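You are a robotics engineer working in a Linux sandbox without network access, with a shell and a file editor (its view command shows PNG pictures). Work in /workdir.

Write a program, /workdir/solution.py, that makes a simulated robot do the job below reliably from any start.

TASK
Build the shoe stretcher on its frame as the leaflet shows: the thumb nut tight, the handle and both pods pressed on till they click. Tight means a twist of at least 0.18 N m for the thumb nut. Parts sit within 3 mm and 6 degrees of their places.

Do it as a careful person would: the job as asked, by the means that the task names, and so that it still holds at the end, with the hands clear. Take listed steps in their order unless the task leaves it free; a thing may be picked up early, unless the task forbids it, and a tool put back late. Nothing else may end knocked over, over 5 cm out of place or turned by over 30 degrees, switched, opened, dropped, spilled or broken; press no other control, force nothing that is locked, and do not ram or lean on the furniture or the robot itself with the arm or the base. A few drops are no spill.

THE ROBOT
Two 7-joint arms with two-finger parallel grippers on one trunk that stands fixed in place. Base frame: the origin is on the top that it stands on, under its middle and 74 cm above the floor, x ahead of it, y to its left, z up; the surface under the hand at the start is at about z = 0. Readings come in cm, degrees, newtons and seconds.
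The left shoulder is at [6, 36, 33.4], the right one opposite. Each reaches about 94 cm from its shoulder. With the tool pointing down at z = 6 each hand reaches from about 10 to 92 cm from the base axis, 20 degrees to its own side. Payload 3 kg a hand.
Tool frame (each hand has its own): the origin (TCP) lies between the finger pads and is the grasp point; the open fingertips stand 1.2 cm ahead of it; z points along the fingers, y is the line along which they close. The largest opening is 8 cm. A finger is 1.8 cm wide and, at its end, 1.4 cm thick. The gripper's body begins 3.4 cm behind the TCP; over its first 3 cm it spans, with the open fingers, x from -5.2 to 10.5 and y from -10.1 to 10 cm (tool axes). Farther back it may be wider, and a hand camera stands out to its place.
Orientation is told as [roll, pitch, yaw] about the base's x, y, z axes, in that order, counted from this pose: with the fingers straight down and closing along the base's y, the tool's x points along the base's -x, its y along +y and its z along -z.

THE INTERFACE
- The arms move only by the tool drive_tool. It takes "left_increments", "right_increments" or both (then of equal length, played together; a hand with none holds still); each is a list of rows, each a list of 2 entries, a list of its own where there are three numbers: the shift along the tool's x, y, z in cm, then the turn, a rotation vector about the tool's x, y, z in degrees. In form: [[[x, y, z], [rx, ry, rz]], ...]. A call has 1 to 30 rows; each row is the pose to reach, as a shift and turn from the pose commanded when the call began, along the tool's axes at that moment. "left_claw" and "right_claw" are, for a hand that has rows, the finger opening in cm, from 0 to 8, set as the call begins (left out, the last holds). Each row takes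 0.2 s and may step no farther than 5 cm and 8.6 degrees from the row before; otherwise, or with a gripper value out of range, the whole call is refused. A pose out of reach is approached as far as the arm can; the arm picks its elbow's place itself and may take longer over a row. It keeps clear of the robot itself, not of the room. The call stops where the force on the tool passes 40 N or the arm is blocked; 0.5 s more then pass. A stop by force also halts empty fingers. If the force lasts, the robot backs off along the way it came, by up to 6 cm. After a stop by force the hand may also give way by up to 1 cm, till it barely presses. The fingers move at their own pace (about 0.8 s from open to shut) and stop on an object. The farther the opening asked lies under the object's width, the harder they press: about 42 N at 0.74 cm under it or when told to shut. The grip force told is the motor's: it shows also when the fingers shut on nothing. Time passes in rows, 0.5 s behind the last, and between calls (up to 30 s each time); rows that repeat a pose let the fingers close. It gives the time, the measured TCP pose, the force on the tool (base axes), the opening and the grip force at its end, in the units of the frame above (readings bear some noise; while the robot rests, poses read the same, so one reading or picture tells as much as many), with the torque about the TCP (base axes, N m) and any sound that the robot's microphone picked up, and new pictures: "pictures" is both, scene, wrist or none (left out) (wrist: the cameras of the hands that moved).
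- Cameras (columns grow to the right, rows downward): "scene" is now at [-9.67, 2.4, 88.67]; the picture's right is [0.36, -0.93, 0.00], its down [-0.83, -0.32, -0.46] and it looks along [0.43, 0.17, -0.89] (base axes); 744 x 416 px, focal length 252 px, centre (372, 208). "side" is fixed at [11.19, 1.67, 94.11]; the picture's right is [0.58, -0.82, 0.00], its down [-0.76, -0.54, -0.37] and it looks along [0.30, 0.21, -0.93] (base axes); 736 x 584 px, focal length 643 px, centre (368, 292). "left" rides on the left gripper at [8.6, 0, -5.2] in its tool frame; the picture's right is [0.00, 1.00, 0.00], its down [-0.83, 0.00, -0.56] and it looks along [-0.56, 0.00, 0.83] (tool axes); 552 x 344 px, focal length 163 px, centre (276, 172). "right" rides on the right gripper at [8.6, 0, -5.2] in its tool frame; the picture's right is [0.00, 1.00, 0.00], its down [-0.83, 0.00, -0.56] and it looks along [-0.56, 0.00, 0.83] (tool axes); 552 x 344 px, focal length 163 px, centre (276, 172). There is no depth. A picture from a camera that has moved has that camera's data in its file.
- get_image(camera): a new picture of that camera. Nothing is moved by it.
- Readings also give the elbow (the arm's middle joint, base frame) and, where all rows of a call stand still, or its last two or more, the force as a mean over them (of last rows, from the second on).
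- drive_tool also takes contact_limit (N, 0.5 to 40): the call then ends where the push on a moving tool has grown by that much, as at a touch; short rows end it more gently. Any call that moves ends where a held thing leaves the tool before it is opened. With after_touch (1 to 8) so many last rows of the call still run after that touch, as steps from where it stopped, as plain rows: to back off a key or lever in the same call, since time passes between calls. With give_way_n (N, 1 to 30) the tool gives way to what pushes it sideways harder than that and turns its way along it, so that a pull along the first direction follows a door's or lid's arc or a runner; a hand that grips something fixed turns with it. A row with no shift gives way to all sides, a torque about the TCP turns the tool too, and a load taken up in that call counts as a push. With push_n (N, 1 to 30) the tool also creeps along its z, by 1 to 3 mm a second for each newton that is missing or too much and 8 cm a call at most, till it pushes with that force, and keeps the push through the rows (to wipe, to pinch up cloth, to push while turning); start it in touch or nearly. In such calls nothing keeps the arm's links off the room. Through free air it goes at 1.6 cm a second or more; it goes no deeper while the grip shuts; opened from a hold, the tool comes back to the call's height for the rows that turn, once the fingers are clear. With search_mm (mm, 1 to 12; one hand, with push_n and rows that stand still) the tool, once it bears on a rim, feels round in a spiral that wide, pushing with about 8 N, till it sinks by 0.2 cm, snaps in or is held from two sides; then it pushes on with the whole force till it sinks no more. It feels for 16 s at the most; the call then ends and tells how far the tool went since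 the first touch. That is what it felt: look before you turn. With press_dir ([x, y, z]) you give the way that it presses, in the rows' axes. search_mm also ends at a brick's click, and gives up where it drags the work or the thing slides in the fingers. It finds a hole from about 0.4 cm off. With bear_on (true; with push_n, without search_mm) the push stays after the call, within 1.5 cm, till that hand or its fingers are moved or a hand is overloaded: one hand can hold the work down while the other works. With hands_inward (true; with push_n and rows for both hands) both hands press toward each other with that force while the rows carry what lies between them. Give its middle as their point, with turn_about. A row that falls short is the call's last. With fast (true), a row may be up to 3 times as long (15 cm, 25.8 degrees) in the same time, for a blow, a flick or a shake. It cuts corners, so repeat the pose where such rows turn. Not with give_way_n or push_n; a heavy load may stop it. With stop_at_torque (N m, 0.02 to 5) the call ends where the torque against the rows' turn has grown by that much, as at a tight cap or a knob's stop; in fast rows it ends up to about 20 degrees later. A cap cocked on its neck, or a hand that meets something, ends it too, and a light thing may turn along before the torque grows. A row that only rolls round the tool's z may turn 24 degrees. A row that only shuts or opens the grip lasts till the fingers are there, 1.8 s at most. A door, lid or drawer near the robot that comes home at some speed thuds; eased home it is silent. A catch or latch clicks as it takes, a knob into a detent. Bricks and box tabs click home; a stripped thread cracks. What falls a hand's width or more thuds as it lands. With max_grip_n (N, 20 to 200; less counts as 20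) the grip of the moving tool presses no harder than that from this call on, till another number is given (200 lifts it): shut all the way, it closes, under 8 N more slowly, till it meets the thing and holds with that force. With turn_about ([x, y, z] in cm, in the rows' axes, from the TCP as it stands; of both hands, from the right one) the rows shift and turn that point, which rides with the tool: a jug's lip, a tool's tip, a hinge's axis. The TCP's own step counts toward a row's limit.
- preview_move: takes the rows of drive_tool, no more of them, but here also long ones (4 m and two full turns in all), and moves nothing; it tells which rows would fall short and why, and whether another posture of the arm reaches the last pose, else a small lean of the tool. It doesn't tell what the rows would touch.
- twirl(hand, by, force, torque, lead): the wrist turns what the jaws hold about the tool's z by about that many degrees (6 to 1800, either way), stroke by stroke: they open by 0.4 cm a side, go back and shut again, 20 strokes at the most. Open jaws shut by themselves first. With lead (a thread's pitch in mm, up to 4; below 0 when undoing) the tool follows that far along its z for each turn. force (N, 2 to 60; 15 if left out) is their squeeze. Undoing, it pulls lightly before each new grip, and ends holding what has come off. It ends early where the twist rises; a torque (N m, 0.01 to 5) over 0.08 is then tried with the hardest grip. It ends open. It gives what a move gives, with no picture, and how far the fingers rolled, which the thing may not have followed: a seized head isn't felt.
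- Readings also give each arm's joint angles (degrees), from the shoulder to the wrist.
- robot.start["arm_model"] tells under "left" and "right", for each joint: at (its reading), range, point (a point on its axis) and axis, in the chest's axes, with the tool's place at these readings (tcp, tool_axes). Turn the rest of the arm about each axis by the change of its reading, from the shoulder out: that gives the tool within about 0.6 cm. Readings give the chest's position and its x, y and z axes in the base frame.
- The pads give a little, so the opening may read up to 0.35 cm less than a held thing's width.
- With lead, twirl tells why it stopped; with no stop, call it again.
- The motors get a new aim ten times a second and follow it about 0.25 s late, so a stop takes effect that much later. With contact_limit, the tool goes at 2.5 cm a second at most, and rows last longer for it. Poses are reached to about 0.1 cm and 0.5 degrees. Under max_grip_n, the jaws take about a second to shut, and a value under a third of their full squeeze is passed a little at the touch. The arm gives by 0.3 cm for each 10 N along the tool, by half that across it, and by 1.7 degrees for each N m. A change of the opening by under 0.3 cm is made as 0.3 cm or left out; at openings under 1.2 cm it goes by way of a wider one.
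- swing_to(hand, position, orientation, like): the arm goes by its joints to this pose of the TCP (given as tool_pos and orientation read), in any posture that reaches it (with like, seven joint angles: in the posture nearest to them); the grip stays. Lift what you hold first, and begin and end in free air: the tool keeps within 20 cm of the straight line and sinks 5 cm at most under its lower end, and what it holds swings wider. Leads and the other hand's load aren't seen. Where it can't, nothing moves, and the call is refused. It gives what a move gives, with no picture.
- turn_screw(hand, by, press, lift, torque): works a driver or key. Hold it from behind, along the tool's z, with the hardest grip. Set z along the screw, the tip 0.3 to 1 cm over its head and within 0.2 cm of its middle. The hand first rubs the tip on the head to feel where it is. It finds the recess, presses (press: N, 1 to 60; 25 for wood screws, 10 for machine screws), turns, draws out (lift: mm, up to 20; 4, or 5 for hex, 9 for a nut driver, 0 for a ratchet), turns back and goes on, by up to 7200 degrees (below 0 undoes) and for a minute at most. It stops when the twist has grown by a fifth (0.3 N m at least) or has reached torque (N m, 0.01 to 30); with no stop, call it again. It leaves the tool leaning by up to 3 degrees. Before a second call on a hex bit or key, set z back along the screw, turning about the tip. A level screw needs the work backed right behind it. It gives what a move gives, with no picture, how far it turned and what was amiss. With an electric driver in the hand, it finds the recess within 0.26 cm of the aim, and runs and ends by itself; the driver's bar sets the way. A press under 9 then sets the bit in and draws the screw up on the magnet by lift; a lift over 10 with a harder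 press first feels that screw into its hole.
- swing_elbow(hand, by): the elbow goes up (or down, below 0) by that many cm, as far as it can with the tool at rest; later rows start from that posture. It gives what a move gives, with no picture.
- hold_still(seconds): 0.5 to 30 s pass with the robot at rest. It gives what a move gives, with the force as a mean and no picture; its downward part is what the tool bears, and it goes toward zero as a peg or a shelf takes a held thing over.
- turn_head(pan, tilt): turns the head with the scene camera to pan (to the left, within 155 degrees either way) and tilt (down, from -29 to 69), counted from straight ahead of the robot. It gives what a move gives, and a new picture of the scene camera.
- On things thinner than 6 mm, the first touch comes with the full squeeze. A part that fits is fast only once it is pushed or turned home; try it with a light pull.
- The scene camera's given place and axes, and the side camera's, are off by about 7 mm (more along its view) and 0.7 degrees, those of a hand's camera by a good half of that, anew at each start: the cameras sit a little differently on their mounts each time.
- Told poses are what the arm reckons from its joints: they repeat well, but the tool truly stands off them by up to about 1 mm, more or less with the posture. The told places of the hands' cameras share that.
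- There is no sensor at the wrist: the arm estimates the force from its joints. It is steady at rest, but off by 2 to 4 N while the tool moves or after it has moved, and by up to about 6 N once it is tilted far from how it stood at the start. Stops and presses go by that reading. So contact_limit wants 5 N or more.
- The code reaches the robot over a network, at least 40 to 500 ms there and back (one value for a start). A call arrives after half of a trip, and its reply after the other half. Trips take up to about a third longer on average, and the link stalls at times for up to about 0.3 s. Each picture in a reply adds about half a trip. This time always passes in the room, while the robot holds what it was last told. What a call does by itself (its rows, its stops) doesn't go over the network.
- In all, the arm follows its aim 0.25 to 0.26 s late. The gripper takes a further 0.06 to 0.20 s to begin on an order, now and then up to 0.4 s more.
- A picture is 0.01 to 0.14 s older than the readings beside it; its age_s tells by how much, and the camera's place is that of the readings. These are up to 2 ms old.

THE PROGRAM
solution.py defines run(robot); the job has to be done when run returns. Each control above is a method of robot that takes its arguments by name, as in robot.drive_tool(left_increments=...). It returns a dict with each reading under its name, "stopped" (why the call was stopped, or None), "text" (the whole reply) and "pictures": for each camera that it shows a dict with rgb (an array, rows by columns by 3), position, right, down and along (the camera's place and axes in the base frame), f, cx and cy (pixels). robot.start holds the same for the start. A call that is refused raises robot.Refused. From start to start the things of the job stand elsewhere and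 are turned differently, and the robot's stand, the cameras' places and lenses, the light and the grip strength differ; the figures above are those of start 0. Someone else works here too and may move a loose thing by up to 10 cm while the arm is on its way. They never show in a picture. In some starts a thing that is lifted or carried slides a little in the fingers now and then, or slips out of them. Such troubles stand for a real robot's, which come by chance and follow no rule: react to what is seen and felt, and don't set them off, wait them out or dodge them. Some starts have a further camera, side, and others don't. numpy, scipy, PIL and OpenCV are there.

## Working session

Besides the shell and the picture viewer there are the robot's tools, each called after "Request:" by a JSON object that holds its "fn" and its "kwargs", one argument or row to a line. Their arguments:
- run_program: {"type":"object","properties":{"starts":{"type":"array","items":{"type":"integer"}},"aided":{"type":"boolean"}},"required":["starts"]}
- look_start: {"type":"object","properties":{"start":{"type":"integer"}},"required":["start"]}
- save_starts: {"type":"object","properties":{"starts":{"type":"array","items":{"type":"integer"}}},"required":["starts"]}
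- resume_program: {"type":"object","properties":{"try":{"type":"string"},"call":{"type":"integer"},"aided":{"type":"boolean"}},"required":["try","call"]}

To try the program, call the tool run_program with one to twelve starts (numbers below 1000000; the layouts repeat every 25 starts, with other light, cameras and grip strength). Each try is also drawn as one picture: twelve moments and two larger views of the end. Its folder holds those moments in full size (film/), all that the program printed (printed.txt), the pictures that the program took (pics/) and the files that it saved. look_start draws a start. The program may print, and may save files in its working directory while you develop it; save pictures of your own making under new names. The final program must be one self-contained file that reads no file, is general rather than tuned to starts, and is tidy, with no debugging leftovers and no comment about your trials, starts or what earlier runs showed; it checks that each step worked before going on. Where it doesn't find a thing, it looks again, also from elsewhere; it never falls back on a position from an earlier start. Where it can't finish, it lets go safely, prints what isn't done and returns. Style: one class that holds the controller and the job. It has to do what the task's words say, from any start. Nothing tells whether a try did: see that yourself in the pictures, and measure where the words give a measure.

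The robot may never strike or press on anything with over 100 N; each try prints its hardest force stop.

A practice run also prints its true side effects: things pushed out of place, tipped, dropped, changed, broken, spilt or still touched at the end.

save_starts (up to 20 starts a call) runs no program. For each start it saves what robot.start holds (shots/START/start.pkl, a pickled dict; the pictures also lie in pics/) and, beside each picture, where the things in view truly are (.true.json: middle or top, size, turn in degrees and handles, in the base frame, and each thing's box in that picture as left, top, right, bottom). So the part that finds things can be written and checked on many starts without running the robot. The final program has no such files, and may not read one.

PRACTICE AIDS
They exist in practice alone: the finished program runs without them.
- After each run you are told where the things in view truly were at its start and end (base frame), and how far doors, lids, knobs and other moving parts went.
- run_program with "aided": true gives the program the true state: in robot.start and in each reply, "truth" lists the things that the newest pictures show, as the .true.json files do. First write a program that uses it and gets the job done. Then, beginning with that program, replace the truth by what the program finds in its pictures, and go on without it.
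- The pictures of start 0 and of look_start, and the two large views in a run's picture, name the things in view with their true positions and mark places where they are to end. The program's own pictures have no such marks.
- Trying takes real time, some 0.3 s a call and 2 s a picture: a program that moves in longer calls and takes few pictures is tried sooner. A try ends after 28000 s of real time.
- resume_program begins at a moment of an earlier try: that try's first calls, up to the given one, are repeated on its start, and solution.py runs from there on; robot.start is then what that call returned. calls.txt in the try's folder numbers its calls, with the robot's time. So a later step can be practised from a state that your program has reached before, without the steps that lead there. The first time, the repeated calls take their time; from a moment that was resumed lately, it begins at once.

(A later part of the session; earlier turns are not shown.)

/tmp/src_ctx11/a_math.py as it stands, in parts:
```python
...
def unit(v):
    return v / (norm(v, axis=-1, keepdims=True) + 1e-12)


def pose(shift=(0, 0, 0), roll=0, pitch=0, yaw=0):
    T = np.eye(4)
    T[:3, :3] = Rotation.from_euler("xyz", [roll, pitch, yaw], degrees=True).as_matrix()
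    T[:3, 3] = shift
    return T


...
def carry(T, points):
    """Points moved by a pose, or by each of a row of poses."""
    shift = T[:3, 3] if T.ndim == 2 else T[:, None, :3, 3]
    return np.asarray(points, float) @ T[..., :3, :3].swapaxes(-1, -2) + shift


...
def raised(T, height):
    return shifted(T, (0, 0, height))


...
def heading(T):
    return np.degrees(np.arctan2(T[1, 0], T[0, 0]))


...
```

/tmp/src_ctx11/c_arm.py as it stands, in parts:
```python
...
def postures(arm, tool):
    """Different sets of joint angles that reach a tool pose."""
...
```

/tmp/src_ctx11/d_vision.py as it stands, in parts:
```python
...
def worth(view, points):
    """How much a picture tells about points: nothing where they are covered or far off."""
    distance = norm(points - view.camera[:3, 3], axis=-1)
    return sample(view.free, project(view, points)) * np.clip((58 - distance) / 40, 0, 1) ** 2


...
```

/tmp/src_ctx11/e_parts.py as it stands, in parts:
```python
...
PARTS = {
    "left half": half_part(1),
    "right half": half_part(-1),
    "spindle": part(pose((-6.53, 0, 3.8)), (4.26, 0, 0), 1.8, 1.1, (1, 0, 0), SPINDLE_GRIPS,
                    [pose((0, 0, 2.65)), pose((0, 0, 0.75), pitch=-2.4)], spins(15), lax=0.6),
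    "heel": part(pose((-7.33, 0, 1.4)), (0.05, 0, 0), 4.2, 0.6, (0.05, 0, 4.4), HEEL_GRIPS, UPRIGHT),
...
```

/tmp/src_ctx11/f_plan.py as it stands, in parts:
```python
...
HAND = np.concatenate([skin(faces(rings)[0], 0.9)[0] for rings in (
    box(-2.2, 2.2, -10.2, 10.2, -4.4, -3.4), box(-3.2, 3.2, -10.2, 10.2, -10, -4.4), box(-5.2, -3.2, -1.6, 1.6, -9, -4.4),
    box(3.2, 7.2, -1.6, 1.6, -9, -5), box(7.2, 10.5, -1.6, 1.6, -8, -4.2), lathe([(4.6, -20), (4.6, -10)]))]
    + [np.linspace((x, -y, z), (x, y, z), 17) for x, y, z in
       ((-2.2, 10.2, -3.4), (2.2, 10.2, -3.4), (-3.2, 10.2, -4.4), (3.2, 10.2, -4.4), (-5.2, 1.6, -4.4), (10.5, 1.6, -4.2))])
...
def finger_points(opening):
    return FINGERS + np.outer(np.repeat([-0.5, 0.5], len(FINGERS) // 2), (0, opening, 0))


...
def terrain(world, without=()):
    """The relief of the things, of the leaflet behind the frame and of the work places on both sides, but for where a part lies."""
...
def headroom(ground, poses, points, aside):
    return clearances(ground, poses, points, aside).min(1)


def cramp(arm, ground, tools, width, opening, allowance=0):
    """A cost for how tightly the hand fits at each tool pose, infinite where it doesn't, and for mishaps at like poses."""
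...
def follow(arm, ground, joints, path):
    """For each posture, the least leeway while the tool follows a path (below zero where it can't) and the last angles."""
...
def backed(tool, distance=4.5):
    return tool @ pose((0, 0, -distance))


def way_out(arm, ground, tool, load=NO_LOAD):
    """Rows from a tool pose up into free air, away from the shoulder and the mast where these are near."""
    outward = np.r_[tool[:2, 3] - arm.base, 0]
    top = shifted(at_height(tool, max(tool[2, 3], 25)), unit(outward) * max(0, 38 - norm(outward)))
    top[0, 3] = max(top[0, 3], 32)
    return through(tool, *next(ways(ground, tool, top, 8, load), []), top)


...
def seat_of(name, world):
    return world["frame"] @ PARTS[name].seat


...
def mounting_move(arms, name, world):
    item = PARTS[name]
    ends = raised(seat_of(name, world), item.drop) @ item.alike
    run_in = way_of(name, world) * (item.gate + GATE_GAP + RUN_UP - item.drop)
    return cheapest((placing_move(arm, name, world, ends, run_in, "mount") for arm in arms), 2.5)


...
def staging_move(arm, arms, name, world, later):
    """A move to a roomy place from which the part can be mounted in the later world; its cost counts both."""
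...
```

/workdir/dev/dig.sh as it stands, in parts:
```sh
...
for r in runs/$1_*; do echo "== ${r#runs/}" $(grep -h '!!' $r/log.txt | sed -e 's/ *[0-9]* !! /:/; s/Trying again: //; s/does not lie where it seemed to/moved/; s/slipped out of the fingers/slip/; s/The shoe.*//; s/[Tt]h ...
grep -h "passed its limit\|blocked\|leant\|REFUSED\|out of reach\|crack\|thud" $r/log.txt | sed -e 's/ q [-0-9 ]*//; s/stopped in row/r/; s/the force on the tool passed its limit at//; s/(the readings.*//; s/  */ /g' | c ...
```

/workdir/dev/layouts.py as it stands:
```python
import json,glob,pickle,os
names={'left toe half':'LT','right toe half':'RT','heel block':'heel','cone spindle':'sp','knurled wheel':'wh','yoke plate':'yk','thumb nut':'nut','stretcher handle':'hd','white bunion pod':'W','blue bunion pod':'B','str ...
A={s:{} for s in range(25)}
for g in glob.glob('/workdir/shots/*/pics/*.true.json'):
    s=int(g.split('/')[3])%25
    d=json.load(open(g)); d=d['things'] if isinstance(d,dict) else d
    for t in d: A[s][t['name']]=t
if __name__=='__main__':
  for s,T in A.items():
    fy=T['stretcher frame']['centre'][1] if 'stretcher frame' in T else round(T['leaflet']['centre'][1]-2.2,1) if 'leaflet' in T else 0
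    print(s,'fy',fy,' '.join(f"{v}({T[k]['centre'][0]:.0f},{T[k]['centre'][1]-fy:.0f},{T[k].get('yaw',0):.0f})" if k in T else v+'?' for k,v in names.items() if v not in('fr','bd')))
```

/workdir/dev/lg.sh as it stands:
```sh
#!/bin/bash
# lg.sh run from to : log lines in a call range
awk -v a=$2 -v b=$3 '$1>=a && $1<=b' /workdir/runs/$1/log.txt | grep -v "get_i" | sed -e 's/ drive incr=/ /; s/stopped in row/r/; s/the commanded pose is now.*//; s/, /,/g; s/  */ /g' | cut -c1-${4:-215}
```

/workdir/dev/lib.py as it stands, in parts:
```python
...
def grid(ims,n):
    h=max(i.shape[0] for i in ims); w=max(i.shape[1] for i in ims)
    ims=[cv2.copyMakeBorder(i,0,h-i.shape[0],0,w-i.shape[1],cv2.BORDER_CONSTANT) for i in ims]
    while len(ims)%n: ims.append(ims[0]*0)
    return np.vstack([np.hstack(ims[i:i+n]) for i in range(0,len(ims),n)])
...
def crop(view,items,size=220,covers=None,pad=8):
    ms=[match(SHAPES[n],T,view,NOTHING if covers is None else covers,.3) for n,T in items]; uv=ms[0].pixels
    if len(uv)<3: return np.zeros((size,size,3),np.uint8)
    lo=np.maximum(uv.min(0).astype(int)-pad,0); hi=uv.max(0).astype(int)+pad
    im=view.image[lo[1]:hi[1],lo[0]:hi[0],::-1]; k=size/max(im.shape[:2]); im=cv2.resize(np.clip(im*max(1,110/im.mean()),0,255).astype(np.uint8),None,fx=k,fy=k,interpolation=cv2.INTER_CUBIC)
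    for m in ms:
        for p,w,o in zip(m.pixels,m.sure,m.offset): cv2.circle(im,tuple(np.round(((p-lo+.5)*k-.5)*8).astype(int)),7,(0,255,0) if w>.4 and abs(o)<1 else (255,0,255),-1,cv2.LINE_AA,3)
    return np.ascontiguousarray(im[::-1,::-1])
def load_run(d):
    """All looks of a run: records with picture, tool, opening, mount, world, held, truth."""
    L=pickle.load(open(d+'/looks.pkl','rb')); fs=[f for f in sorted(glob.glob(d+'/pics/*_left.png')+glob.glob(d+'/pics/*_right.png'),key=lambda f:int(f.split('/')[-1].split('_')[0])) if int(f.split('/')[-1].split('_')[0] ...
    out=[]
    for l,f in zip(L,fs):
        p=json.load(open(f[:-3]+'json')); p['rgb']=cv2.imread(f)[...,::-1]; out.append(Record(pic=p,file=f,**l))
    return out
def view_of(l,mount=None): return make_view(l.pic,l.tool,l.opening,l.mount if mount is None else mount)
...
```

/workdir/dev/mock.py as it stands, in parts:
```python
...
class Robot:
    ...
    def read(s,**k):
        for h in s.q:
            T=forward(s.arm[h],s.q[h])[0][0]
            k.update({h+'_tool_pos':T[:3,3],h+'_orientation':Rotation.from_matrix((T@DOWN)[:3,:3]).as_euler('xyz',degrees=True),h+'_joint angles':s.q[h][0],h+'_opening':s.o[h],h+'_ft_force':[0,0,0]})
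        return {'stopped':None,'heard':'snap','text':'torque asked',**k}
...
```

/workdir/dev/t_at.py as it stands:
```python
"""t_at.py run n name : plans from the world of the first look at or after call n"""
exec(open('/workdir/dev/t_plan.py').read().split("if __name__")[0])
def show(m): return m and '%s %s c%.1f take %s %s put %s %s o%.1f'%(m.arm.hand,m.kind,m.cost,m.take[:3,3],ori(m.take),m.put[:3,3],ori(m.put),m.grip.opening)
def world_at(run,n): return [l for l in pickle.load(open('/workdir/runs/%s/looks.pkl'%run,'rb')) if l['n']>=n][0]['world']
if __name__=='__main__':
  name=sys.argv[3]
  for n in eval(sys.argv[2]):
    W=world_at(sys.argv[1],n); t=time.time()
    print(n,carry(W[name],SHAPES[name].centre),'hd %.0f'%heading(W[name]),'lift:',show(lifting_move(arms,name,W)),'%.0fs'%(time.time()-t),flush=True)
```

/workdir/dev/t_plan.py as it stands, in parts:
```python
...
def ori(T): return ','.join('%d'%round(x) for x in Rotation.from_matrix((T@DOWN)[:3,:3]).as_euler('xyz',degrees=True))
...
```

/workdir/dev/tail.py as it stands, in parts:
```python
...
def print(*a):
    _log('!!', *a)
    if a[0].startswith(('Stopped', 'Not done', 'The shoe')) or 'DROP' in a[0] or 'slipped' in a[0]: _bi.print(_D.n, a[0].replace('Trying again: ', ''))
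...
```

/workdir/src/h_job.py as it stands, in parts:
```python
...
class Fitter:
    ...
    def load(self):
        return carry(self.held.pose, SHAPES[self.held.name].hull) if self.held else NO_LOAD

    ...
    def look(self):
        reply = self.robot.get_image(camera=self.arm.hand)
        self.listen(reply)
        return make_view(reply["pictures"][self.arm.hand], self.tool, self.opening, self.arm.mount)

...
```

View /workdir/runs/039_start511/film.png

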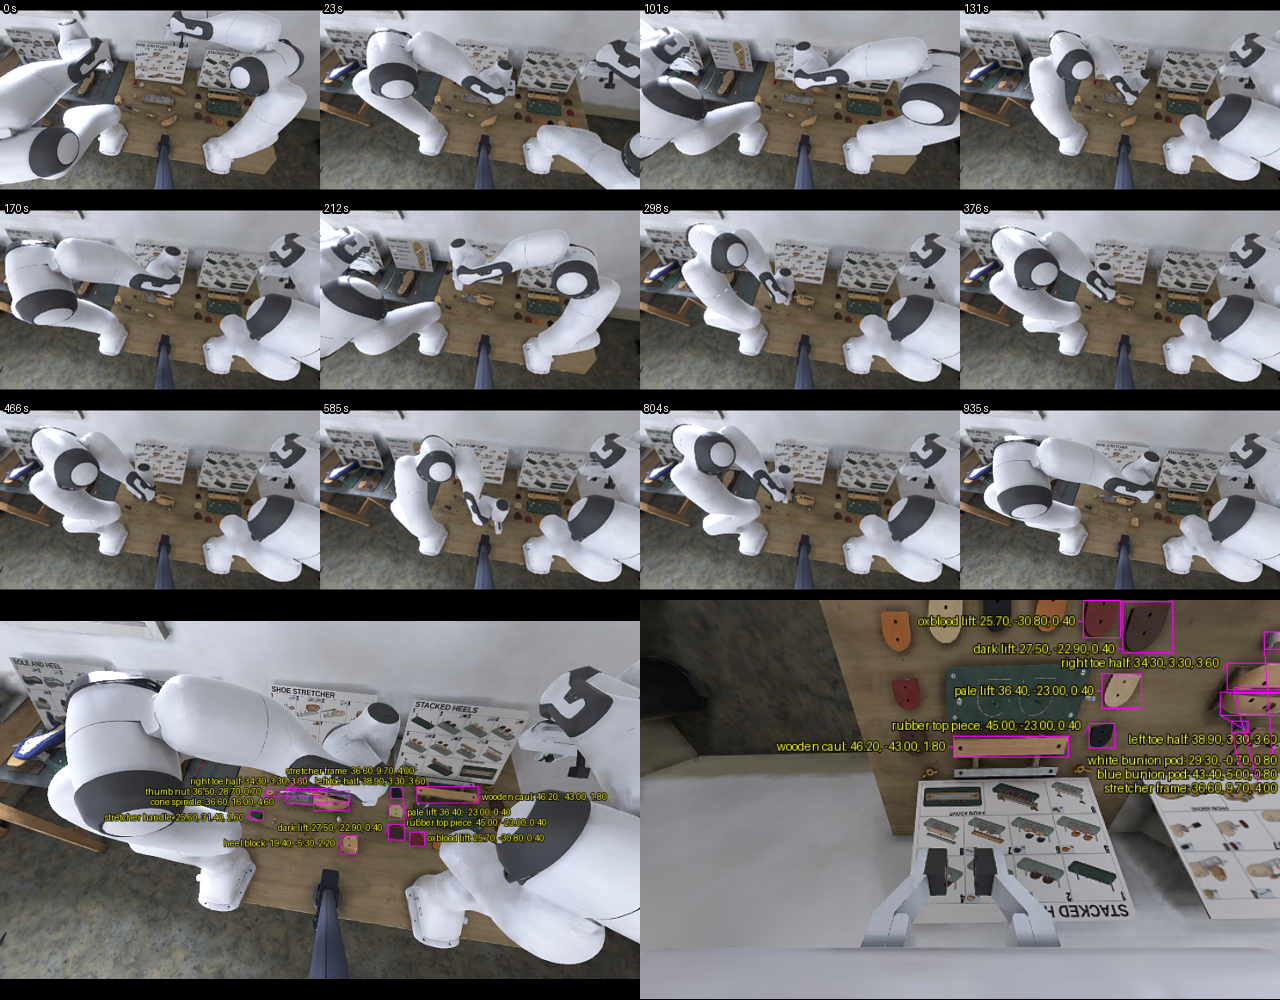

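```bash
cd /workdir; export OMP_NUM_THREADS=1; cat > /tmp/sp.py <<'E'
exec(open('/workdir/dev/lib.py').read())
L=load_run('/workdir/runs/039_start511')
ims=[]
for l in L:
    if l.n>=85 and l.n<260:
        v=view_of(l); T=l.world['spindle']; c=carry(T,[4,0,0]); w=worth(v,c)
        d=unit(v.camera[:3,3]-c)
        if l.n in (87,91,98,102) or (l.n>109 and w>0.3 and abs(d[0])>0.25 and len(ims)<8):
            print(l.n,l.hand,round(float(w),2),d)
            ims.append(crop(v,[('spindle',T)],420,pad=10))
cv2.imwrite('/workdir/pics/look.png',grid(ims,4))
E
python /tmp/sp.py
```

```text
87 right 0.97 [0.17 0.79 0.59]
91 right 1.0 [0.18 0.9  0.39]
98 right 1.0 [-0.    0.91  0.41]
102 right 0.0 [-0.01  0.94  0.33]
156 left 0.95 [-0.48 -0.03  0.88]
209 left 0.83 [0.43 0.46 0.78]
```

View /workdir/pics/look.png

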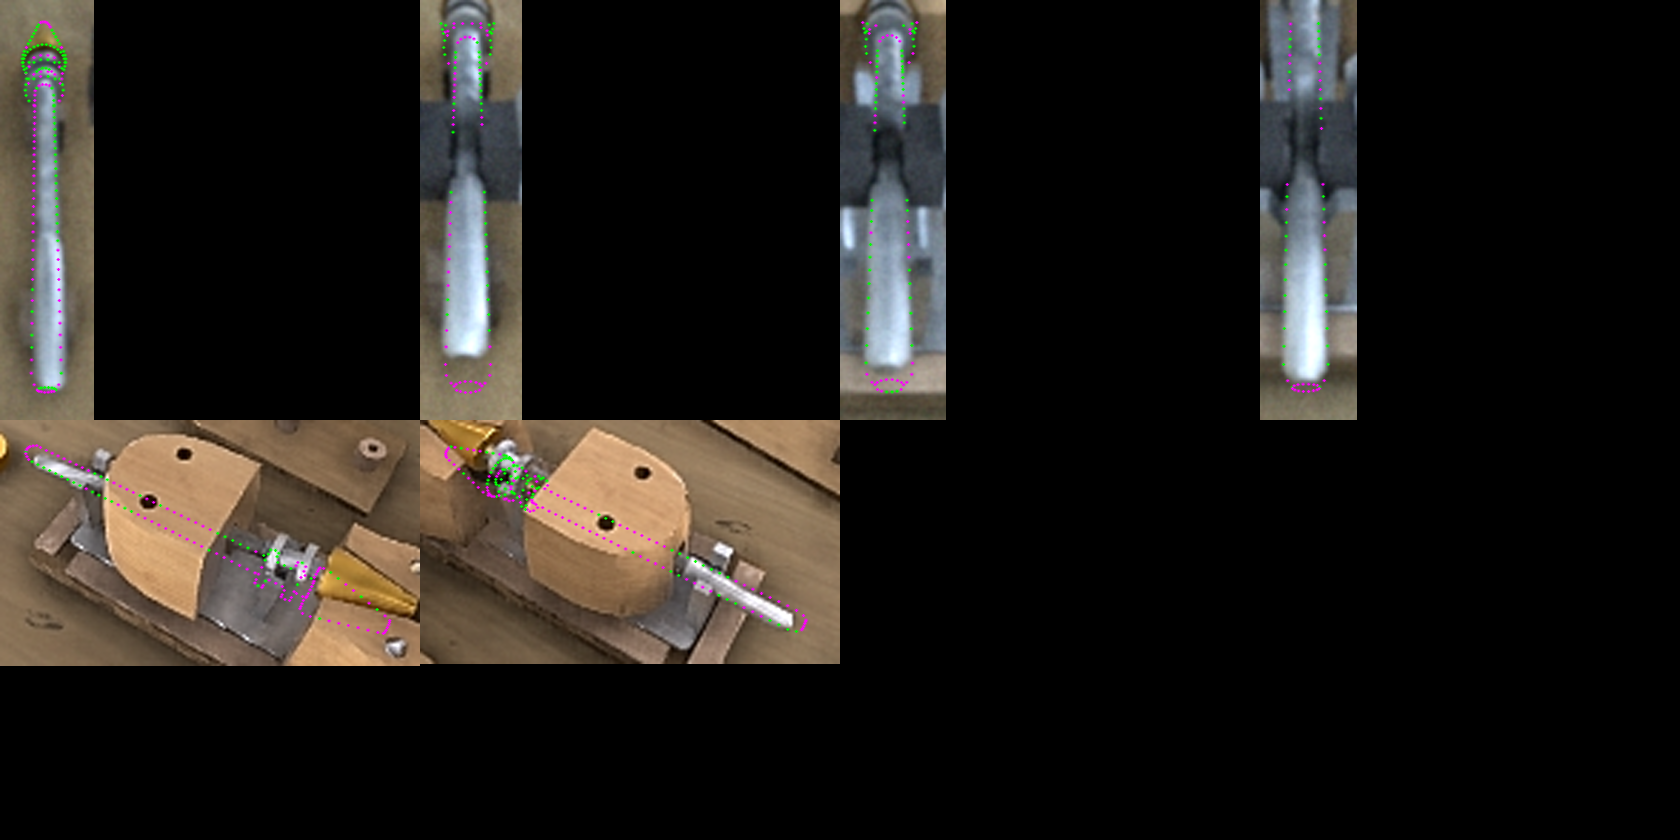

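```bash
cd /workdir; export OMP_NUM_THREADS=1; grep "blue pod" runs/039_start513/log.txt | head -8 | cut -c1-170; dev/lg.sh 039_start513 294 312 250 | sed 's/the force on the tool passed its limit at//' | cut -c1-230; python - <<'E'
import pickle
t=dict(pickle.load(open('/workdir/runs/039_start513/texts.pkl','rb')))
print(t[299][-700:])
import re
print([(k,re.findall(r'limit at (\d+) N',v)) for k,v in t.items() if 'passed its limit' in v])
E
```

```text
 32    62 SEE blue pod 2.03 [61.63 37.93  1.08] hd 171 up [0.67 0.06 0.74] 13 
 39   105 PLAN blue pod left shove c18.1 take [65.25 38.89  1.53] 0,-15,-90 put [51.25 38.89  1.53] 0,-15,-90 w0.0 n15 32.4s
 39   105 PLAN blue pod None 35.1s
298   844 PLAN blue pod left shove c18.1 take [65.25 38.89  1.53] 0,-15,-90 put [51.25 38.89  1.53] 0,-15,-90 w0.0 n15 30.3s
315   902 SEE blue pod 1.74 [61.94 37.95  1.17] hd 25 up [0.84 0.02 0.54] 2 
315   902 PLAN blue pod left shove c22.9 take [65.06 38.91  1.64] 0,-15,-90 put [52.06 38.91  1.64] 0,-15,-90 w0.0 n15 30.5s
326   952 SEE blue pod 1.75 [61.87 38.    1.07] hd 85 up [ 0.81 -0.07  0.58] 2 
326   952 PLAN blue pod left shove c25.2 take [65.24 38.26  1.57] 0,-15,-90 put [46.24 38.26  1.57] 0,-15,-90 w0.0 n17 27.0s
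294 836 . L 12 claw=0.0 > [39.02,2.38,8.81] [-0.1,0.0,-59.9] F [0.0,-1.4,-0.2] o 0.0 q -5 22 45 140 -35 27 11 
295 840 . L 11 cont=8 > [38.97,2.29,6.88] [-0.2,0.0,-59.9] F [-1.2,-0.3,3.3] o 0.0 q -1 25 41 139 -40 26 14 
296 843 . L 15 push=30 pres=[-0.0,0.0,1.0] > [39.08,2.26,6.72] [0.3,-0.2,-59.9] F [-3.5,6.9,31.3] o 0.0 q 0 25 40 139 -40 25 14 {'heard': 'snap'}
297 844 . L 2 > [38.81,2.4,9.61] [-0.4,0.2,-59.9] F [0.0,-1.4,-0.2] o 0.0 q -6 21 47 141 -33 28 9 
298 844 PLAN blue pod left shove c18.1 take [65.25 38.89 1.53] 0,-15,-90 put [51.25 38.89 1.53] 0,-15,-90 w0.0 n15 30.3s
299 879 . L 20 claw=0.0 > [64.93,39.53,20.65] [-0.5,-14.8,-90.1] F [-1.3,-0.8,1.0] o 0.0 q -66 35 65 114 -22 52 -81 STOP r 18 (left hand):  54 N (the reading 
300 880 . L 4 > [64.89,39.45,25.03] [-0.6,-14.7,-90.0] F [-3.0,-1.9,-1.1] o 0.0 q -69 32 69 113 -18 57 -82 
301 881 . L swing > [64.96,39.73,24.95] [0.1,-14.9,-91.2] F [-8.4,-7.8,-0.6] o 0.0 q -70 32 69 113 -18 56 -84 
302 883 . L 11 claw=0.0 > [65.17,39.75,24.64] [3.3,-14.4,-91.6] F [-0.2,-2.0,-0.4] o 0.0 q -71 31 70 115 -19 52 -84 STOP r 5 (left hand):  46 N (the readings 
303 884 . L 8 claw=0.0 > [65.11,39.83,24.36] [2.4,-14.5,-91.3] F [0.3,-1.3,0.5] o 0.0 q -70 32 69 115 -19 52 -83 STOP r 3 (left hand):  40 N (the readings 
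304 886 . L 3 > [65.11,39.86,24.98] [2.3,-14.5,-91.2] F [0.0,-1.5,0.3] o 0.0 q -71 31 70 115 -18 53 -84 
305 887 . L swing > [65.06,39.92,25.07] [1.2,-15.1,-90.6] F [-9.6,-2.0,3.3] o 0.0 q -70 32 69 114 -18 55 -84 
306 888 . L 11 claw=0.0 > [65.15,40.31,24.51] [2.3,-14.6,-90.3] F [-2.1,-1.2,-0.8] o 0.0 q -71 32 69 115 -19 52 -83 STOP r 5 (left hand):  44 N (the readings 
307 890 . L 8 claw=0.0 > [65.09,40.25,21.21] [2.2,-14.6,-90.5] F [0.6,-0.7,-0.2] o 0.0 q -68 34 65 116 -21 49 -83 STOP r 4 (left hand):  40 N (the readings 
308 892 . L 4 > [65.11,40.29,25.07] [2.0,-14.5,-90.5] F [0.7,-1.5,0.4] o 0.0 q -71 31 69 114 -18 53 -84 
309 893 . L swing > [65.06,40.12,25.12] [1.2,-15.1,-89.8] F [-8.9,1.4,3.7] o 0.0 q -70 31 69 114 -17 54 -83 
310 894 . L 11 claw=0.0 > [65.11,40.09,24.18] [1.9,-14.7,-90.2] F [-1.1,-0.6,2.0] o 0.0 q -70 31 68 115 -18 52 -83 STOP r 5 (left hand):  90 N (the readings 
310 894 !! Trying again: no way to a pose was found.
311 897 . L 5 claw=8.0 > [61.52,39.87,14.97] [-0.7,0.1,-90.5] F [0.6,-0.8,1.1] o 7.96 q -57 29 54 123 -34 44 -70 
w: [21.4, 52.61, 56.99]
right_tool_pos: [40.47, -53.63, 36.22]
right_orientation: [0.4, -0.8, -0.9]
right_ft_force: [-0.7, -1.9, -0.1]
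right_moment: [0.31, -0.08, -0.11]
right_opening: 5.83
right_grip_force: 0.0
right_joint angles: [-41.7, -30.9, 12.7, 143.9, 7.9, 66.1, -33.0]
right_elbow: [0.3, -28.4, 64.69]
left joints allow a turn about the tool's z of: [150.0, -220.0]
chest position: [0.01, -0.01, 33.4]
chest axes: [[1.0, 0.0, 0.0], [0.0, 1.0, 0.0], [0.0, 0.0, 1.0]]
head pan, tilt: [4.1, 63.4]
stops so far: 1, the hardest at 54 N
stopped in row 18 (left hand): the force on the tool passed its limit at 54 N (the readings are from after the stop); the commanded pose is now the measured one
[(299, ['54']), (302, ['46']), (303, ['40']), (306, ['44']), (307, ['40']), (310, ['90']), (317, ['40']), (328, ['58']), (338, ['40'])]
```

```bash
cd /workdir; export OMP_NUM_THREADS=1; grep "SEE white\|PLAN white\|!!" runs/039_start403/log.txt | cut -c1-150 | sed 's/  */ /g' | head -50
```

```text
 34 71 SEE white pod 2.16 [15.55 10.54 0.8 ] hd 136 up [0. 0. 1.] 13 
 34 71 PLAN white pod left mount c7.3 take [16.38 9.74 1.51] 0,-12,136 put [39.23 1.76 5.52] 0,78,-70 w2.8 n44 16.6s
 34 71 PLAN white pod None 16.6s
247 651 PLAN white pod right shove c7.4 take [13.18 10.54 1.28] 0,0,0 put [16.18 10.54 1.28] 0,0,0 w0.6 n13 217.5s
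255 699 SEE white pod 1.87 [15.52 10.65 0.8 ] hd 138 up [-0. -0. 1.] 1 
255 699 SEE white pod 1.88 [15.52 10.65 0.8 ] hd 138 up [-0. 0. 1.] 1 
266 725 SEE white pod 1.90 [17.66 10.96 0.8 ] hd 113 up [ 0. -0. 1.] 2 
266 725 PLAN white pod right shove c7.4 take [20.14 9.53 1.28] 0,0,150 put [17.55 11.03 1.28] 0,0,150 w0.6 n13 195.2s
269 761 SEE white pod 1.96 [17.66 10.91 0.8 ] hd 114 up [-0. 0. 1.] 1 
269 761 SEE white pod 1.96 [17.66 10.91 0.8 ] hd 114 up [-0. -0. 1.] 1 
279 780 SEE white pod 2.01 [15.91 12.01 0.8 ] hd 115 up [-0. 0. 1.] 2 
279 780 PLAN white pod right shove c7.4 take [13.43 13.45 1.28] 0,0,150 put [16.03 11.95 1.28] 0,0,150 w0.6 n13 168.8s
281 812 SEE white pod 2.04 [15.99 12. 0.8 ] hd 117 up [-0. -0. 1.] 1 
281 812 SEE white pod 2.04 [15.99 12. 0.8 ] hd 117 up [-0. -0. 1.] 1 
291 831 SEE white pod 2.00 [17.52 10.87 0.8 ] hd 98 up [-0. 0. 1.] 2 
291 831 PLAN white pod right shove c7.4 take [19.54 8.85 1.28] 0,0,135 put [17.42 10.97 1.28] 0,0,135 w0.6 n13 156.7s
293 863 SEE white pod 1.90 [17.53 10.83 0.8 ] hd 97 up [-0. 0. 1.] 1 
293 863 SEE white pod 1.90 [17.52 10.84 0.8 ] hd 98 up [-0. 0. 1.] 1 
303 882 SEE white pod 1.95 [16.22 12.4 0.8 ] hd 100 up [-0. -0. 1.] 2 
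303 882 PLAN white pod right shove c7.4 take [14.2 14.42 1.28] 0,0,135 put [16.32 12.3 1.28] 0,0,135 w0.6 n13 177.2s
305 915 SEE white pod 2.02 [16.28 12.4 0.8 ] hd 101 up [-0. -0. 1.] 1 
305 915 SEE white pod 2.02 [16.28 12.4 0.8 ] hd 101 up [-0. -0. 1.] 1 
315 934 SEE white pod 1.98 [17.5 11.16 0.8 ] hd 78 up [-0. 0. 1.] 2 
315 934 PLAN white pod right shove c7.4 take [16.2 13.42 1.28] 0,0,120 put [17.7 10.82 1.28] 0,0,120 w0.6 n12 136.0s
317 966 SEE white pod 2.18 [17.54 11.09 0.8 ] hd 78 up [-0. 0. 1.] 1 
317 966 SEE white pod 2.18 [17.54 11.09 0.8 ] hd 78 up [-0. 0. 1.] 1 
327 985 SEE white pod 2.03 [18.55 9.53 0.8 ] hd 57 up [-0. -0. 1.] 2 
327 985 PLAN white pod right shove c7.4 take [18.55 6.91 1.28] 0,0,90 put [18.55 9.91 1.28] 0,0,90 w0.6 n12 193.0s
329 1017 SEE white pod 1.83 [18.53 9.45 0.8 ] hd 55 up [-0. -0. 1.] 1 
329 1017 SEE white pod 1.83 [18.53 9.45 0.8 ] hd 55 up [-0. -0. 1.] 1 
339 1036 SEE white pod 2.01 [18.39 11.87 0.8 ] hd 58 up [-0. -0. 1.] 2 
339 1036 PLAN white pod right shove c7.4 take [17.72 14.39 1.28] 0,0,-75 put [18.49 11.49 1.28] 0,0,-75 w0.6 n12 207.1s
342 1074 SEE white pod 2.03 [18.42 11.93 0.8 ] hd 59 up [ 0. -0. 1.] 1 
342 1074 SEE white pod 2.03 [18.42 11.93 0.8 ] hd 59 up [ 0. -0. 1.] 1 
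352 1093 SEE white pod 2.02 [19.16 10.26 0.8 ] hd 40 up [0. 0. 1.] 2 
352 1093 PLAN white pod right shove c7.4 take [19.83 12.79 1.28] 0,0,-105 put [19.06 9.89 1.28] 0,0,-105 w0.6 n12 145.7s
354 1125 SEE white pod 2.07 [18.78 9.93 0.8 ] hd -137 up [-0. -0. 1.] 1 
354 1125 SEE white pod 2.07 [18.78 9.92 0.8 ] hd -135 up [-0. -0. 1.] 1 
354 1125 !! The white pod does not lie where it seemed to.
354 1125 PLAN white pod right shove c7.7 take [20.63 8.08 1.28] 0,0,135 put [17.8 10.9 1.28] 0,0,135 w0.6 n12 173.7s
356 1159 SEE white pod 1.62 [19.14 10.18 0.8 ] hd 44 up [-0. -0. 1.] 1 
356 1159 SEE white pod 1.62 [19.13 10.18 0.8 ] hd 45 up [-0. -0. 1.] 1 
356 1159 !! The white pod does not lie where it seemed to.
356 1159 PLAN white pod right shove c7.4 take [17.29 12.02 1.26] 0,0,135 put [19.41 9.9 1.26] 0,0,135 w0.6 n12 144.0s
358 1191 SEE white pod 2.01 [19.16 10.18 0.8 ] hd 44 up [-0. -0. 1.] 1 
358 1191 SEE white pod 2.01 [19.16 10.18 0.8 ] hd 44 up [-0. -0. 1.] 1 
368 1210 SEE white pod 1.97 [20.61 8.7 0.8 ] hd 48 up [-0. -0. 1.] 2 
368 1210 PLAN white pod left shove c7.4 take [20.61 5.84 1.28] 0,0,90 put [20.61 8.84 1.28] 0,0,90 w0.6 n12 146.2s
378 1260 SEE white pod 1.82 [20.55 8.67 0.8 ] hd 77 up [-0. 0. 1.] 1 
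378 1260 SEE white pod 1.90 [20.84 10.14 0.8 ] hd 21 up [ 0. -0. 1.] 1 
```

```bash
cd /workdir; export OMP_NUM_THREADS=1; cat > /tmp/d403.py <<'E'
exec(open('/workdir/dev/t_at.py').read().split("if __name__")[0])
import glob
def puts_ok(W,name):
    item=PARTS[name]; ground=terrain(W,[name]); ends=raised(seat_of(name,W),item.drop)@item.alike; out=[]
    for grip in item.grips:
        if grip.firm:
            puts=ends@grip.tool
            tips=np.r_[finger_points(grip.width),finger_points(grip.width+.8)]
            h=headroom(ground,puts,tips,0); ok=puts[:,2,2]<-.15
            if ok.any():
                out.append((int(sum(np.isfinite(cramp(a,ground,puts,grip.width,grip.width+.8,grip.proud)).sum() for a in arms)),round(float(np.sort(h[ok])[-1]),2),round(float(np.sort(h[ok])[-4]),2)))
    return out
for run in sorted(glob.glob('/workdir/runs/03[89]_*')):
    L=pickle.load(open(run+'/looks.pkl','rb')); r=run.split('/')[-1]
    ls=[l for l in L if l['held'] and l['held']['name']=='white pod']
    W=(ls[-1] if ls else L[-1])['world']
    print(r,W['frame'][:2,3],'%.1f'%heading(W['frame']),'white',puts_ok(W,'white pod'),'blue',puts_ok(W,'blue pod'))
E
python /tmp/d403.py
```

```text
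Traceback (most recent call last):
  File "/tmp/d403.py", line 1, in <module>
    exec(open('/workdir/dev/t_at.py').read().split("if __name__")[0])
    ~~~~^^^^^^^^^^^^^^^^^^^^^^^^^^^^^^^^^^^^^^^^^^^^^^^^^^^^^^^^^^^^^
  File "<string>", line 2
    exec(open('/workdir/dev/t_plan.py').read().split("
                                                     ^
SyntaxError: unterminated string literal (detected at line 2)
```

```bash
cd /workdir; export OMP_NUM_THREADS=1; cat dev/t_plan.py | head -20; cat > dev/head.py <<'E'
exec(open('/workdir/dev/t_plan.py').read().split("if __name__")[0])
def show(m): return m and '%s %s c%.1f take %s %s put %s %s o%.1f'%(m.arm.hand,m.kind,m.cost,m.take[:3,3],ori(m.take),m.put[:3,3],ori(m.put),m.grip.opening)
def world_at(run,n): return [l for l in pickle.load(open('/workdir/runs/%s/looks.pkl'%run,'rb')) if l['n']>=n][0]['world']
E
sed -i "1s#.*#exec(open('/workdir/dev/head.py').read())#" /tmp/d403.py; python /tmp/d403.py
```

```text
exec(open('/workdir/dev/lib.py').read())
from layouts import A
S=pickle.load(open('/workdir/shots/0/start.pkl','rb')); arms=[arm_of(S,h) for h in ('left','right')]
def layout(s):
    W={TN[k]:true_pose(TN[k],t) for k,t in A[s].items() if k in TN}
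    if 'frame' not in W: W['frame']=pose((36.5,(lambda y:y if y>0 else y+55)(A[s]['leaflet']['centre'][1]-2.2),0),yaw=-90)
    W['rest']=at_height(W['spindle'],0); W['board']=at_height(W['yoke'],0); W['wheel']=W['board']@pose((-6.4,0,3.4))
    return W
def desc(m): return '%.1f'%m.cost+(' [%s > %s n%d]'%(ori(m.take),ori(m.put),len(m.path)) if V else '')
def ori(T): return ','.join('%d'%round(x) for x in Rotation.from_matrix((T@DOWN)[:3,:3]).as_euler('xyz',degrees=True))
if __name__=='__main__':
  V=len(sys.argv)>2
  for s in eval(sys.argv[1]):
    W=layout(s); o=[]; t=time.time()
    for n in ('heel','nut','white pod','blue pod'):
        m=early_move(arms,n,W)
        if m: W[n]=m.end; o.append(n[:2]+' EARLY '+desc(m))
    for n in PARTS:
        m=next_move(arms,n,W)
        if m and not m.mounting: W[n]=m.end; o.append(n[:2]+' ST '+desc(m)); m=next_move(arms,n,W)
038_start400 [36.54 14.72] -90.2 white [(8, -0.14, -0.22), (0, -0.14, -0.26), (10, -0.16, -0.21), (0, -0.16, -0.21)] blue [(10, -0.19, -0.23), (0, -0.19, -0.23), (10, -0.22, -0.3), (0, -0.22, -0.3)]
038_start401 [36.49 14.71] -89.8 white [(8, -0.14, -0.22), (0, -0.14, -0.24), (10, -0.16, -0.28), (0, -0.16, -0.28)] blue [(10, -0.19, -0.27), (0, -0.19, -0.27), (10, -0.23, -0.27), (0, -0.23, -0.27)]
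038_start402 [36.54  9.69] -90.2 white [(8, -0.14, -0.25), (0, -0.14, -0.26), (10, -0.1, -0.21), (0, -0.1, -0.21)] blue [(5, -0.19, -0.27), (0, -0.19, -0.27), (7, -0.14, -0.29), (0, -0.14, -0.29)]
038_start403 [36.6   9.67] -89.9 white [(8, -0.1, -0.25), (0, -0.13, -0.25), (10, -0.12, -0.26), (0, -0.16, -0.26)] blue [(5, -0.16, -0.29), (0, -0.16, -0.29), (5, -0.17, -0.28), (0, -0.17, -0.31)]
038_start404 [36.55  9.7 ] -90.0 white [(8, -0.15, -0.22), (0, -0.15, -0.25), (10, -0.16, -0.26), (0, -0.16, -0.26)] blue [(6, -0.19, -0.27), (0, -0.19, -0.27), (7, -0.19, -0.28), (0, -0.19, -0.29)]
038_start405 [36.4   9.66] -90.2 white [(8, -0.1, -0.25), (0, -0.13, -0.25), (8, -0.13, -0.26), (0, -0.13, -0.26)] blue [(5, -0.16, -0.27), (0, -0.16, -0.27), (4, -0.17, -0.28), (0, -0.17, -0.31)]
038_start406 [36.48 29.75] -90.3 white [(8, -0.12, -0.25), (0, -0.12, -0.25), (8, -0.17, -0.21), (0, -0.17, -0.21)] blue [(10, -0.22, -0.23), (0, -0.22, -0.23), (8, -0.22, -0.3), (0, -0.22, -0.3)]
038_start407 [36.54 19.79] -89.9 white [(8, -0.2, -0.25), (0, -0.2, -0.22), (10, -0.15, -0.28), (0, -0.15, -0.28)] blue [(10, -0.19, -0.25), (0, -0.19, -0.25), (8, -0.22, -0.26), (0, -0.22, -0.26)]
038_start408 [36.42  9.78] -90.2 white [(6, -0.09, -0.27), (0, -0.11, -0.27), (10, -0.12, -0.24), (0, -0.15, -0.24)] blue [(6, -0.14, -0.25), (0, -0.15, -0.25), (5, -0.2, -0.28), (0, -0.2, -0.28)]
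038_start409 [36.45  9.67] -90.1 white [(8, -0.12, -0.24), (0, -0.12, -0.24), (10, -0.17, -0.18), (0, -0.17, -0.19)] blue [(6, -0.2, -0.29), (0, -0.2, -0.29), (5, -0.17, -0.29), (0, -0.19, -0.29)]
038_start410 [36.5   9.75] -89.9 white [(8, -0.19, -0.22), (0, -0.19, -0.22), (8, -0.13, -0.28), (0, -0.13, -0.28)] blue [(6, -0.19, -0.23), (0, -0.19, -0.23), (5, -0.22, -0.3), (0, -0.22, -0.3)]
038_start424 [36.42 39.78] -90.1 white [(8, -0.11, -0.23), (0, -0.11, -0.23), (10, -0.15, -0.24), (0, -0.15, -0.24)] blue [(8, -0.14, -0.25), (0, -0.15, -0.25), (5, -0.2, -0.31), (0, -0.2, -0.31)]
039_start403 [36.56  9.73] -89.8 white [(6, -0.1, -0.22), (0, -0.1, -0.23), (8, -0.16, -0.26), (0, -0.16, -0.26)] blue [(4, -0.19, -0.29), (0, -0.19, -0.29), (7, -0.19, -0.28), (0, -0.19, -0.28)]
039_start409 [36.46  9.67] -90.1 white [(8, -0.12, -0.24), (0, -0.12, -0.24), (10, -0.17, -0.21), (0, -0.17, -0.21)] blue [(6, -0.2, -0.29), (0, -0.2, -0.29), (5, -0.17, -0.29), (0, -0.19, -0.29)]
039_start511 [36.68  9.74] -89.9 white [(8, -0.12, -0.22), (0, -0.12, -0.22), (8, -0.13, -0.21), (0, -0.13, -0.21)] blue [(3, -0.19, -0.23), (0, -0.19, -0.23), (4, -0.22, -0.3), (0, -0.22, -0.3)]
039_start512 [36.46  9.68] -89.9 white [(8, -0.12, -0.22), (0, -0.12, -0.22), (10, -0.17, -0.21), (0, -0.17, -0.21)] blue [(5, -0.2, -0.27), (0, -0.2, -0.27), (5, -0.17, -0.29), (0, -0.19, -0.29)]
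039_start513 [36.46  9.66] -89.9 white [(8, -0.12, -0.24), (0, -0.12, -0.24), (10, -0.17, -0.19), (0, -0.17, -0.19)] blue [(5, -0.17, -0.29), (0, -0.17, -0.29), (5, -0.17, -0.29), (0, -0.19, -0.29)]
039_start514 [36.43 14.7 ] -90.2 white [(8, -0.11, -0.25), (0, -0.12, -0.25), (10, -0.16, -0.24), (0, -0.16, -0.24)] blue [(10, -0.16, -0.27), (0, -0.16, -0.27), (8, -0.23, -0.28), (0, -0.23, -0.28)]
039_start515 [36.44  9.75] -90.1 white [(8, -0.11, -0.24), (0, -0.11, -0.24), (8, -0.15, -0.21), (0, -0.15, -0.21)] blue [(6, -0.16, -0.25), (0, -0.16, -0.25), (3, -0.22, -0.31), (0, -0.22, -0.31)]
039_start516 [36.4  19.74] -90.0 white [(8, -0.1, -0.27), (0, -0.1, -0.27), (8, -0.15, -0.24), (0, -0.15, -0.24)] blue [(10, -0.16, -0.25), (0, -0.16, -0.25), (10, -0.22, -0.28), (0, -0.22, -0.28)]
039_start517 [36.42  9.71] -90.0 white [(8, -0.11, -0.25), (0, -0.11, -0.25), (10, -0.16, -0.24), (0, -0.16, -0.24)] blue [(6, -0.16, -0.27), (0, -0.16, -0.27), (5, -0.23, -0.28), (0, -0.23, -0.28)]
039_start518 [36.46  9.66] -90.2 white [(8, -0.12, -0.24), (0, -0.12, -0.24), (10, -0.17, -0.18), (0, -0.17, -0.2)] blue [(6, -0.16, -0.29), (0, -0.16, -0.29), (5, -0.17, -0.29), (0, -0.17, -0.29)]
039_start519 [36.54  9.73] -90.1 white [(8, -0.14, -0.22), (0, -0.14, -0.26), (10, -0.16, -0.28), (0, -0.16, -0.28)] blue [(6, -0.19, -0.23), (0, -0.19, -0.23), (7, -0.22, -0.3), (0, -0.22, -0.3)]
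039_start520 [36.45 29.7 ] -90.1 white [(8, -0.12, -0.25), (0, -0.12, -0.25), (10, -0.17, -0.21), (0, -0.17, -0.21)] blue [(10, -0.2, -0.27), (0, -0.2, -0.27), (8, -0.23, -0.29), (0, -0.23, -0.29)]
```

```bash
cd /workdir; export OMP_NUM_THREADS=1; cat > /tmp/d403b.py <<'E'
exec(open('/workdir/dev/head.py').read())
def table(W,name):
    item=PARTS[name]; ground=terrain(W,[name]); ends=raised(seat_of(name,W),item.drop)@item.alike
    for grip in item.grips:
        if grip.firm:
            puts=ends@grip.tool
            tips=np.r_[finger_points(grip.width),finger_points(grip.width+.8)]
            h=headroom(ground,puts,tips,0)
            for a in arms:
                c=cramp(a,ground,puts,grip.width,grip.width+.8,1.0)
                row=[]
                for j in np.flatnonzero(np.isfinite(c)&(h>-0.5)):
                    tool=puts[j]; J=postures(a,tool)
                    least=follow(a,ground,J,[tool,backed(tool),*way_out(a,ground,backed(tool))])[0] if len(J) else np.array([-9])
                    row.append('%s:h%.2f/c%.0f/l%.1f'%(ori(tool).split(',',1)[1],h[j],c[j],least.max()))
                if row: print(a.hand,' '.join(row))
for run,n in (('039_start403',247),('038_start403',255)):
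    W=world_at(run,n); print(run); table(W,'white pod')
W=world_at('039_start403',247); print('blue'); table(W,'blue pod')
E
python /tmp/d403b.py
```

```text
039_start403
left 78,-40:h-0.20/c1/l-7.2 78,-50:h-0.15/c1/l-7.1 78,-60:h-0.22/c3/l-2.0 78,-70:h-0.27/c3/l0.6
right 78,-40:h-0.20/c1/l-7.2 78,-50:h-0.15/c1/l-7.6 78,-60:h-0.22/c3/l-1.3 78,-70:h-0.27/c3/l0.6
left 74,-30:h-0.26/c3/l-10.4 74,-40:h-0.15/c0/l-5.5 74,-50:h-0.15/c1/l-4.5 74,-60:h-0.28/c1/l0.3 74,-70:h-0.30/c3/l1.9 74,-80:h-0.33/c6/l1.9
right 74,-30:h-0.26/c3/l-10.4 74,-40:h-0.15/c0/l-5.5 74,-50:h-0.15/c1/l-5.0 74,-60:h-0.28/c1/l-0.1 74,-70:h-0.30/c3/l1.9 74,-80:h-0.33/c6/l1.9
038_start403
left 78,-40:h-0.20/c1/l-7.2 78,-50:h-0.22/c1/l-6.8 78,-60:h-0.22/c3/l-2.0 78,-70:h-0.27/c3/l0.6
right 78,-40:h-0.20/c1/l-7.2 78,-50:h-0.22/c1/l-7.6 78,-60:h-0.22/c3/l-1.3 78,-70:h-0.27/c3/l0.6
left 74,-30:h-0.26/c3/l-10.4 74,-40:h-0.15/c0/l-5.5 74,-50:h-0.15/c1/l-4.5 74,-60:h-0.28/c1/l0.3 74,-70:h-0.30/c3/l1.9 74,-80:h-0.33/c6/l1.9
right 74,-30:h-0.26/c3/l-10.4 74,-40:h-0.15/c0/l-5.5 74,-50:h-0.15/c1/l-5.0 74,-60:h-0.28/c1/l-0.1 74,-70:h-0.30/c3/l1.9 74,-80:h-0.33/c6/l1.9
blue
left 78,-100:h-0.34/c6/l0.3 78,-110:h-0.27/c3/l0.3 78,-120:h-0.21/c1/l0.3 78,-130:h-0.19/c0/l0.2 78,-140:h-0.19/c0/l1.3 78,-150:h-0.30/c0/l-80.3 78,-160:h-0.45/c0/l-73.8
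right 78,-100:h-0.34/c8/l0.3 78,-150:h-0.30/c2/l1.8 78,-160:h-0.45/c0/l-2.1
left 74,-90:h-0.41/c3/l1.6 74,-100:h-0.34/c3/l1.6 74,-110:h-0.28/c3/l1.6 74,-120:h-0.26/c1/l0.5 74,-130:h-0.26/c0/l0.4 74,-140:h-0.19/c0/l2.0 74,-150:h-0.19/c0/l-79.3 74,-160:h-0.39/c0/l-72.8 74,-80:h-0.47/c6/l1.6
right 74,-90:h-0.41/c3/l1.6 74,-100:h-0.34/c4/l1.6 74,-110:h-0.28/c6/l1.4 74,-150:h-0.19/c2/l2.1 74,-160:h-0.39/c0/l-1.4 74,-80:h-0.47/c6/l1.6
```

```bash
cd /workdir; export OMP_NUM_THREADS=1; cat > /tmp/d403c.py <<'E'
exec(open('/workdir/dev/head.py').read())
for run,n in (('039_start403',247),('038_start403',255)):
    W=world_at(run,n); name='white pod'; print(run, W[name][:3,3], W['handle'][:3,3], W['frame'][:3,3])
    item=PARTS[name]; ground=terrain(W,[name]); ends=raised(seat_of(name,W),item.drop)@item.alike
    for grip in item.grips:
        if grip.firm:
            puts=ends@grip.tool
            for a in arms:
                c=cramp(a,ground,puts,grip.width,grip.width+.8,grip.proud)
                for j in np.flatnonzero(np.isfinite(c)):
                    tool=puts[j]; J=postures(a,tool)
                    least=follow(a,ground,J,[tool,backed(tool),*way_out(a,ground,backed(tool))])[0] if len(J) else np.array([-9])
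                    hr=headroom(ground, np.array([backed(tool, 2), backed(tool)]), HAND, 0.25).min()
                    if least.max()>0: print(' ',a.hand,ori(tool),'least %.2f hr %.2f'%(least.max(),hr))
    for yaw in (0,90,180,270):
        t=time.time(); print(yaw,show(mounting_move(arms,name,{**W,name:pose((22,0,.8),yaw=yaw)})),'%.0fs'%(time.time()-t))
E
python /tmp/d403c.py
```

```text
039_start403 [15.55 10.54  0.8 ] [36.27 25.25  3.79] [36.55  9.74  0.  ]
  left 0,78,-70 least 0.59 hr 1.76
  right 0,78,-70 least 0.57 hr 1.76
  left 0,74,-60 least 0.31 hr 2.29
0 left mount c6.7 take [20.85  0.    1.51] 0,-12,0 put [39.3   1.76  5.52] 0,78,-70 o2.8 1s
90 left mount c7.4 take [22.   -1.15  1.51] 0,-12,90 put [39.3   1.76  5.52] 0,78,-70 o2.8 1s
180 None 0s
270 left mount c9.5 take [22.    1.15  1.51] 0,-12,-90 put [39.3   1.76  5.52] 0,78,-70 o2.8 2s
038_start403 [15.57 10.49  0.8 ] [36.53 27.18  3.72] [36.55  9.75  0.  ]
  left 0,78,-70 least 0.59 hr 1.76
  right 0,78,-70 least 0.57 hr 1.76
  left 0,74,-60 least 0.33 hr 2.29
0 left mount c6.0 take [20.85  0.    1.55] 0,-16,0 put [39.43  1.8   5.52] 0,74,-60 o2.8 1s
90 left mount c6.6 take [22.   -1.15  1.55] 0,-16,90 put [39.43  1.8   5.52] 0,74,-60 o2.8 1s
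180 None 0s
270 left mount c9.5 take [22.    1.15  1.51] 0,-12,-90 put [39.3   1.78  5.52] 0,78,-70 o2.8 1s
```

```bash
cd /workdir; export OMP_NUM_THREADS=1; cat > /tmp/d403d.py <<'E'
exec(open('/workdir/dev/head.py').read())
W=world_at('039_start403',247); name='white pod'
t=time.time(); print('mount',show(mounting_move(arms,name,W)),'%.0fs'%(time.time()-t),flush=True)
om=mounting_move
def mounting_move(arms,name,world):
    t=time.time(); m=om(arms,name,world); print('   then from',world[name][:2,3],'%.0f'%heading(world[name]),show(m),'%.0fs'%(time.time()-t),flush=True); return m
for a in arms:
    t=time.time(); print('stage',show(staging_move(a,arms,name,W,W)),'%.0fs'%(time.time()-t),flush=True)
E
python /tmp/d403d.py
```

```text
mount left mount c7.3 take [16.38  9.74  1.51] 0,-12,136 put [39.3   1.76  5.52] 0,78,-70 o2.8 2s
   then from [19.51  6.99] 140 left mount c7.3 take [20.39  6.25  1.51] 0,-12,140 put [39.3   1.76  5.52] 0,78,-70 o2.8 2s
stage left stage c11.3 take [16.38  9.74  1.51] 0,-12,136 put [20.39  6.25  1.51] 0,-12,140 o2.8 3s
   then from [18.01 10.74] 140 left mount c7.3 take [18.89 10.    1.51] 0,-12,140 put [39.3   1.76  5.52] 0,78,-70 o2.8 2s
stage right stage c11.3 take [16.38  9.74  1.51] 0,-12,136 put [18.89 10.    1.51] 0,-12,140 o2.8 4s
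```

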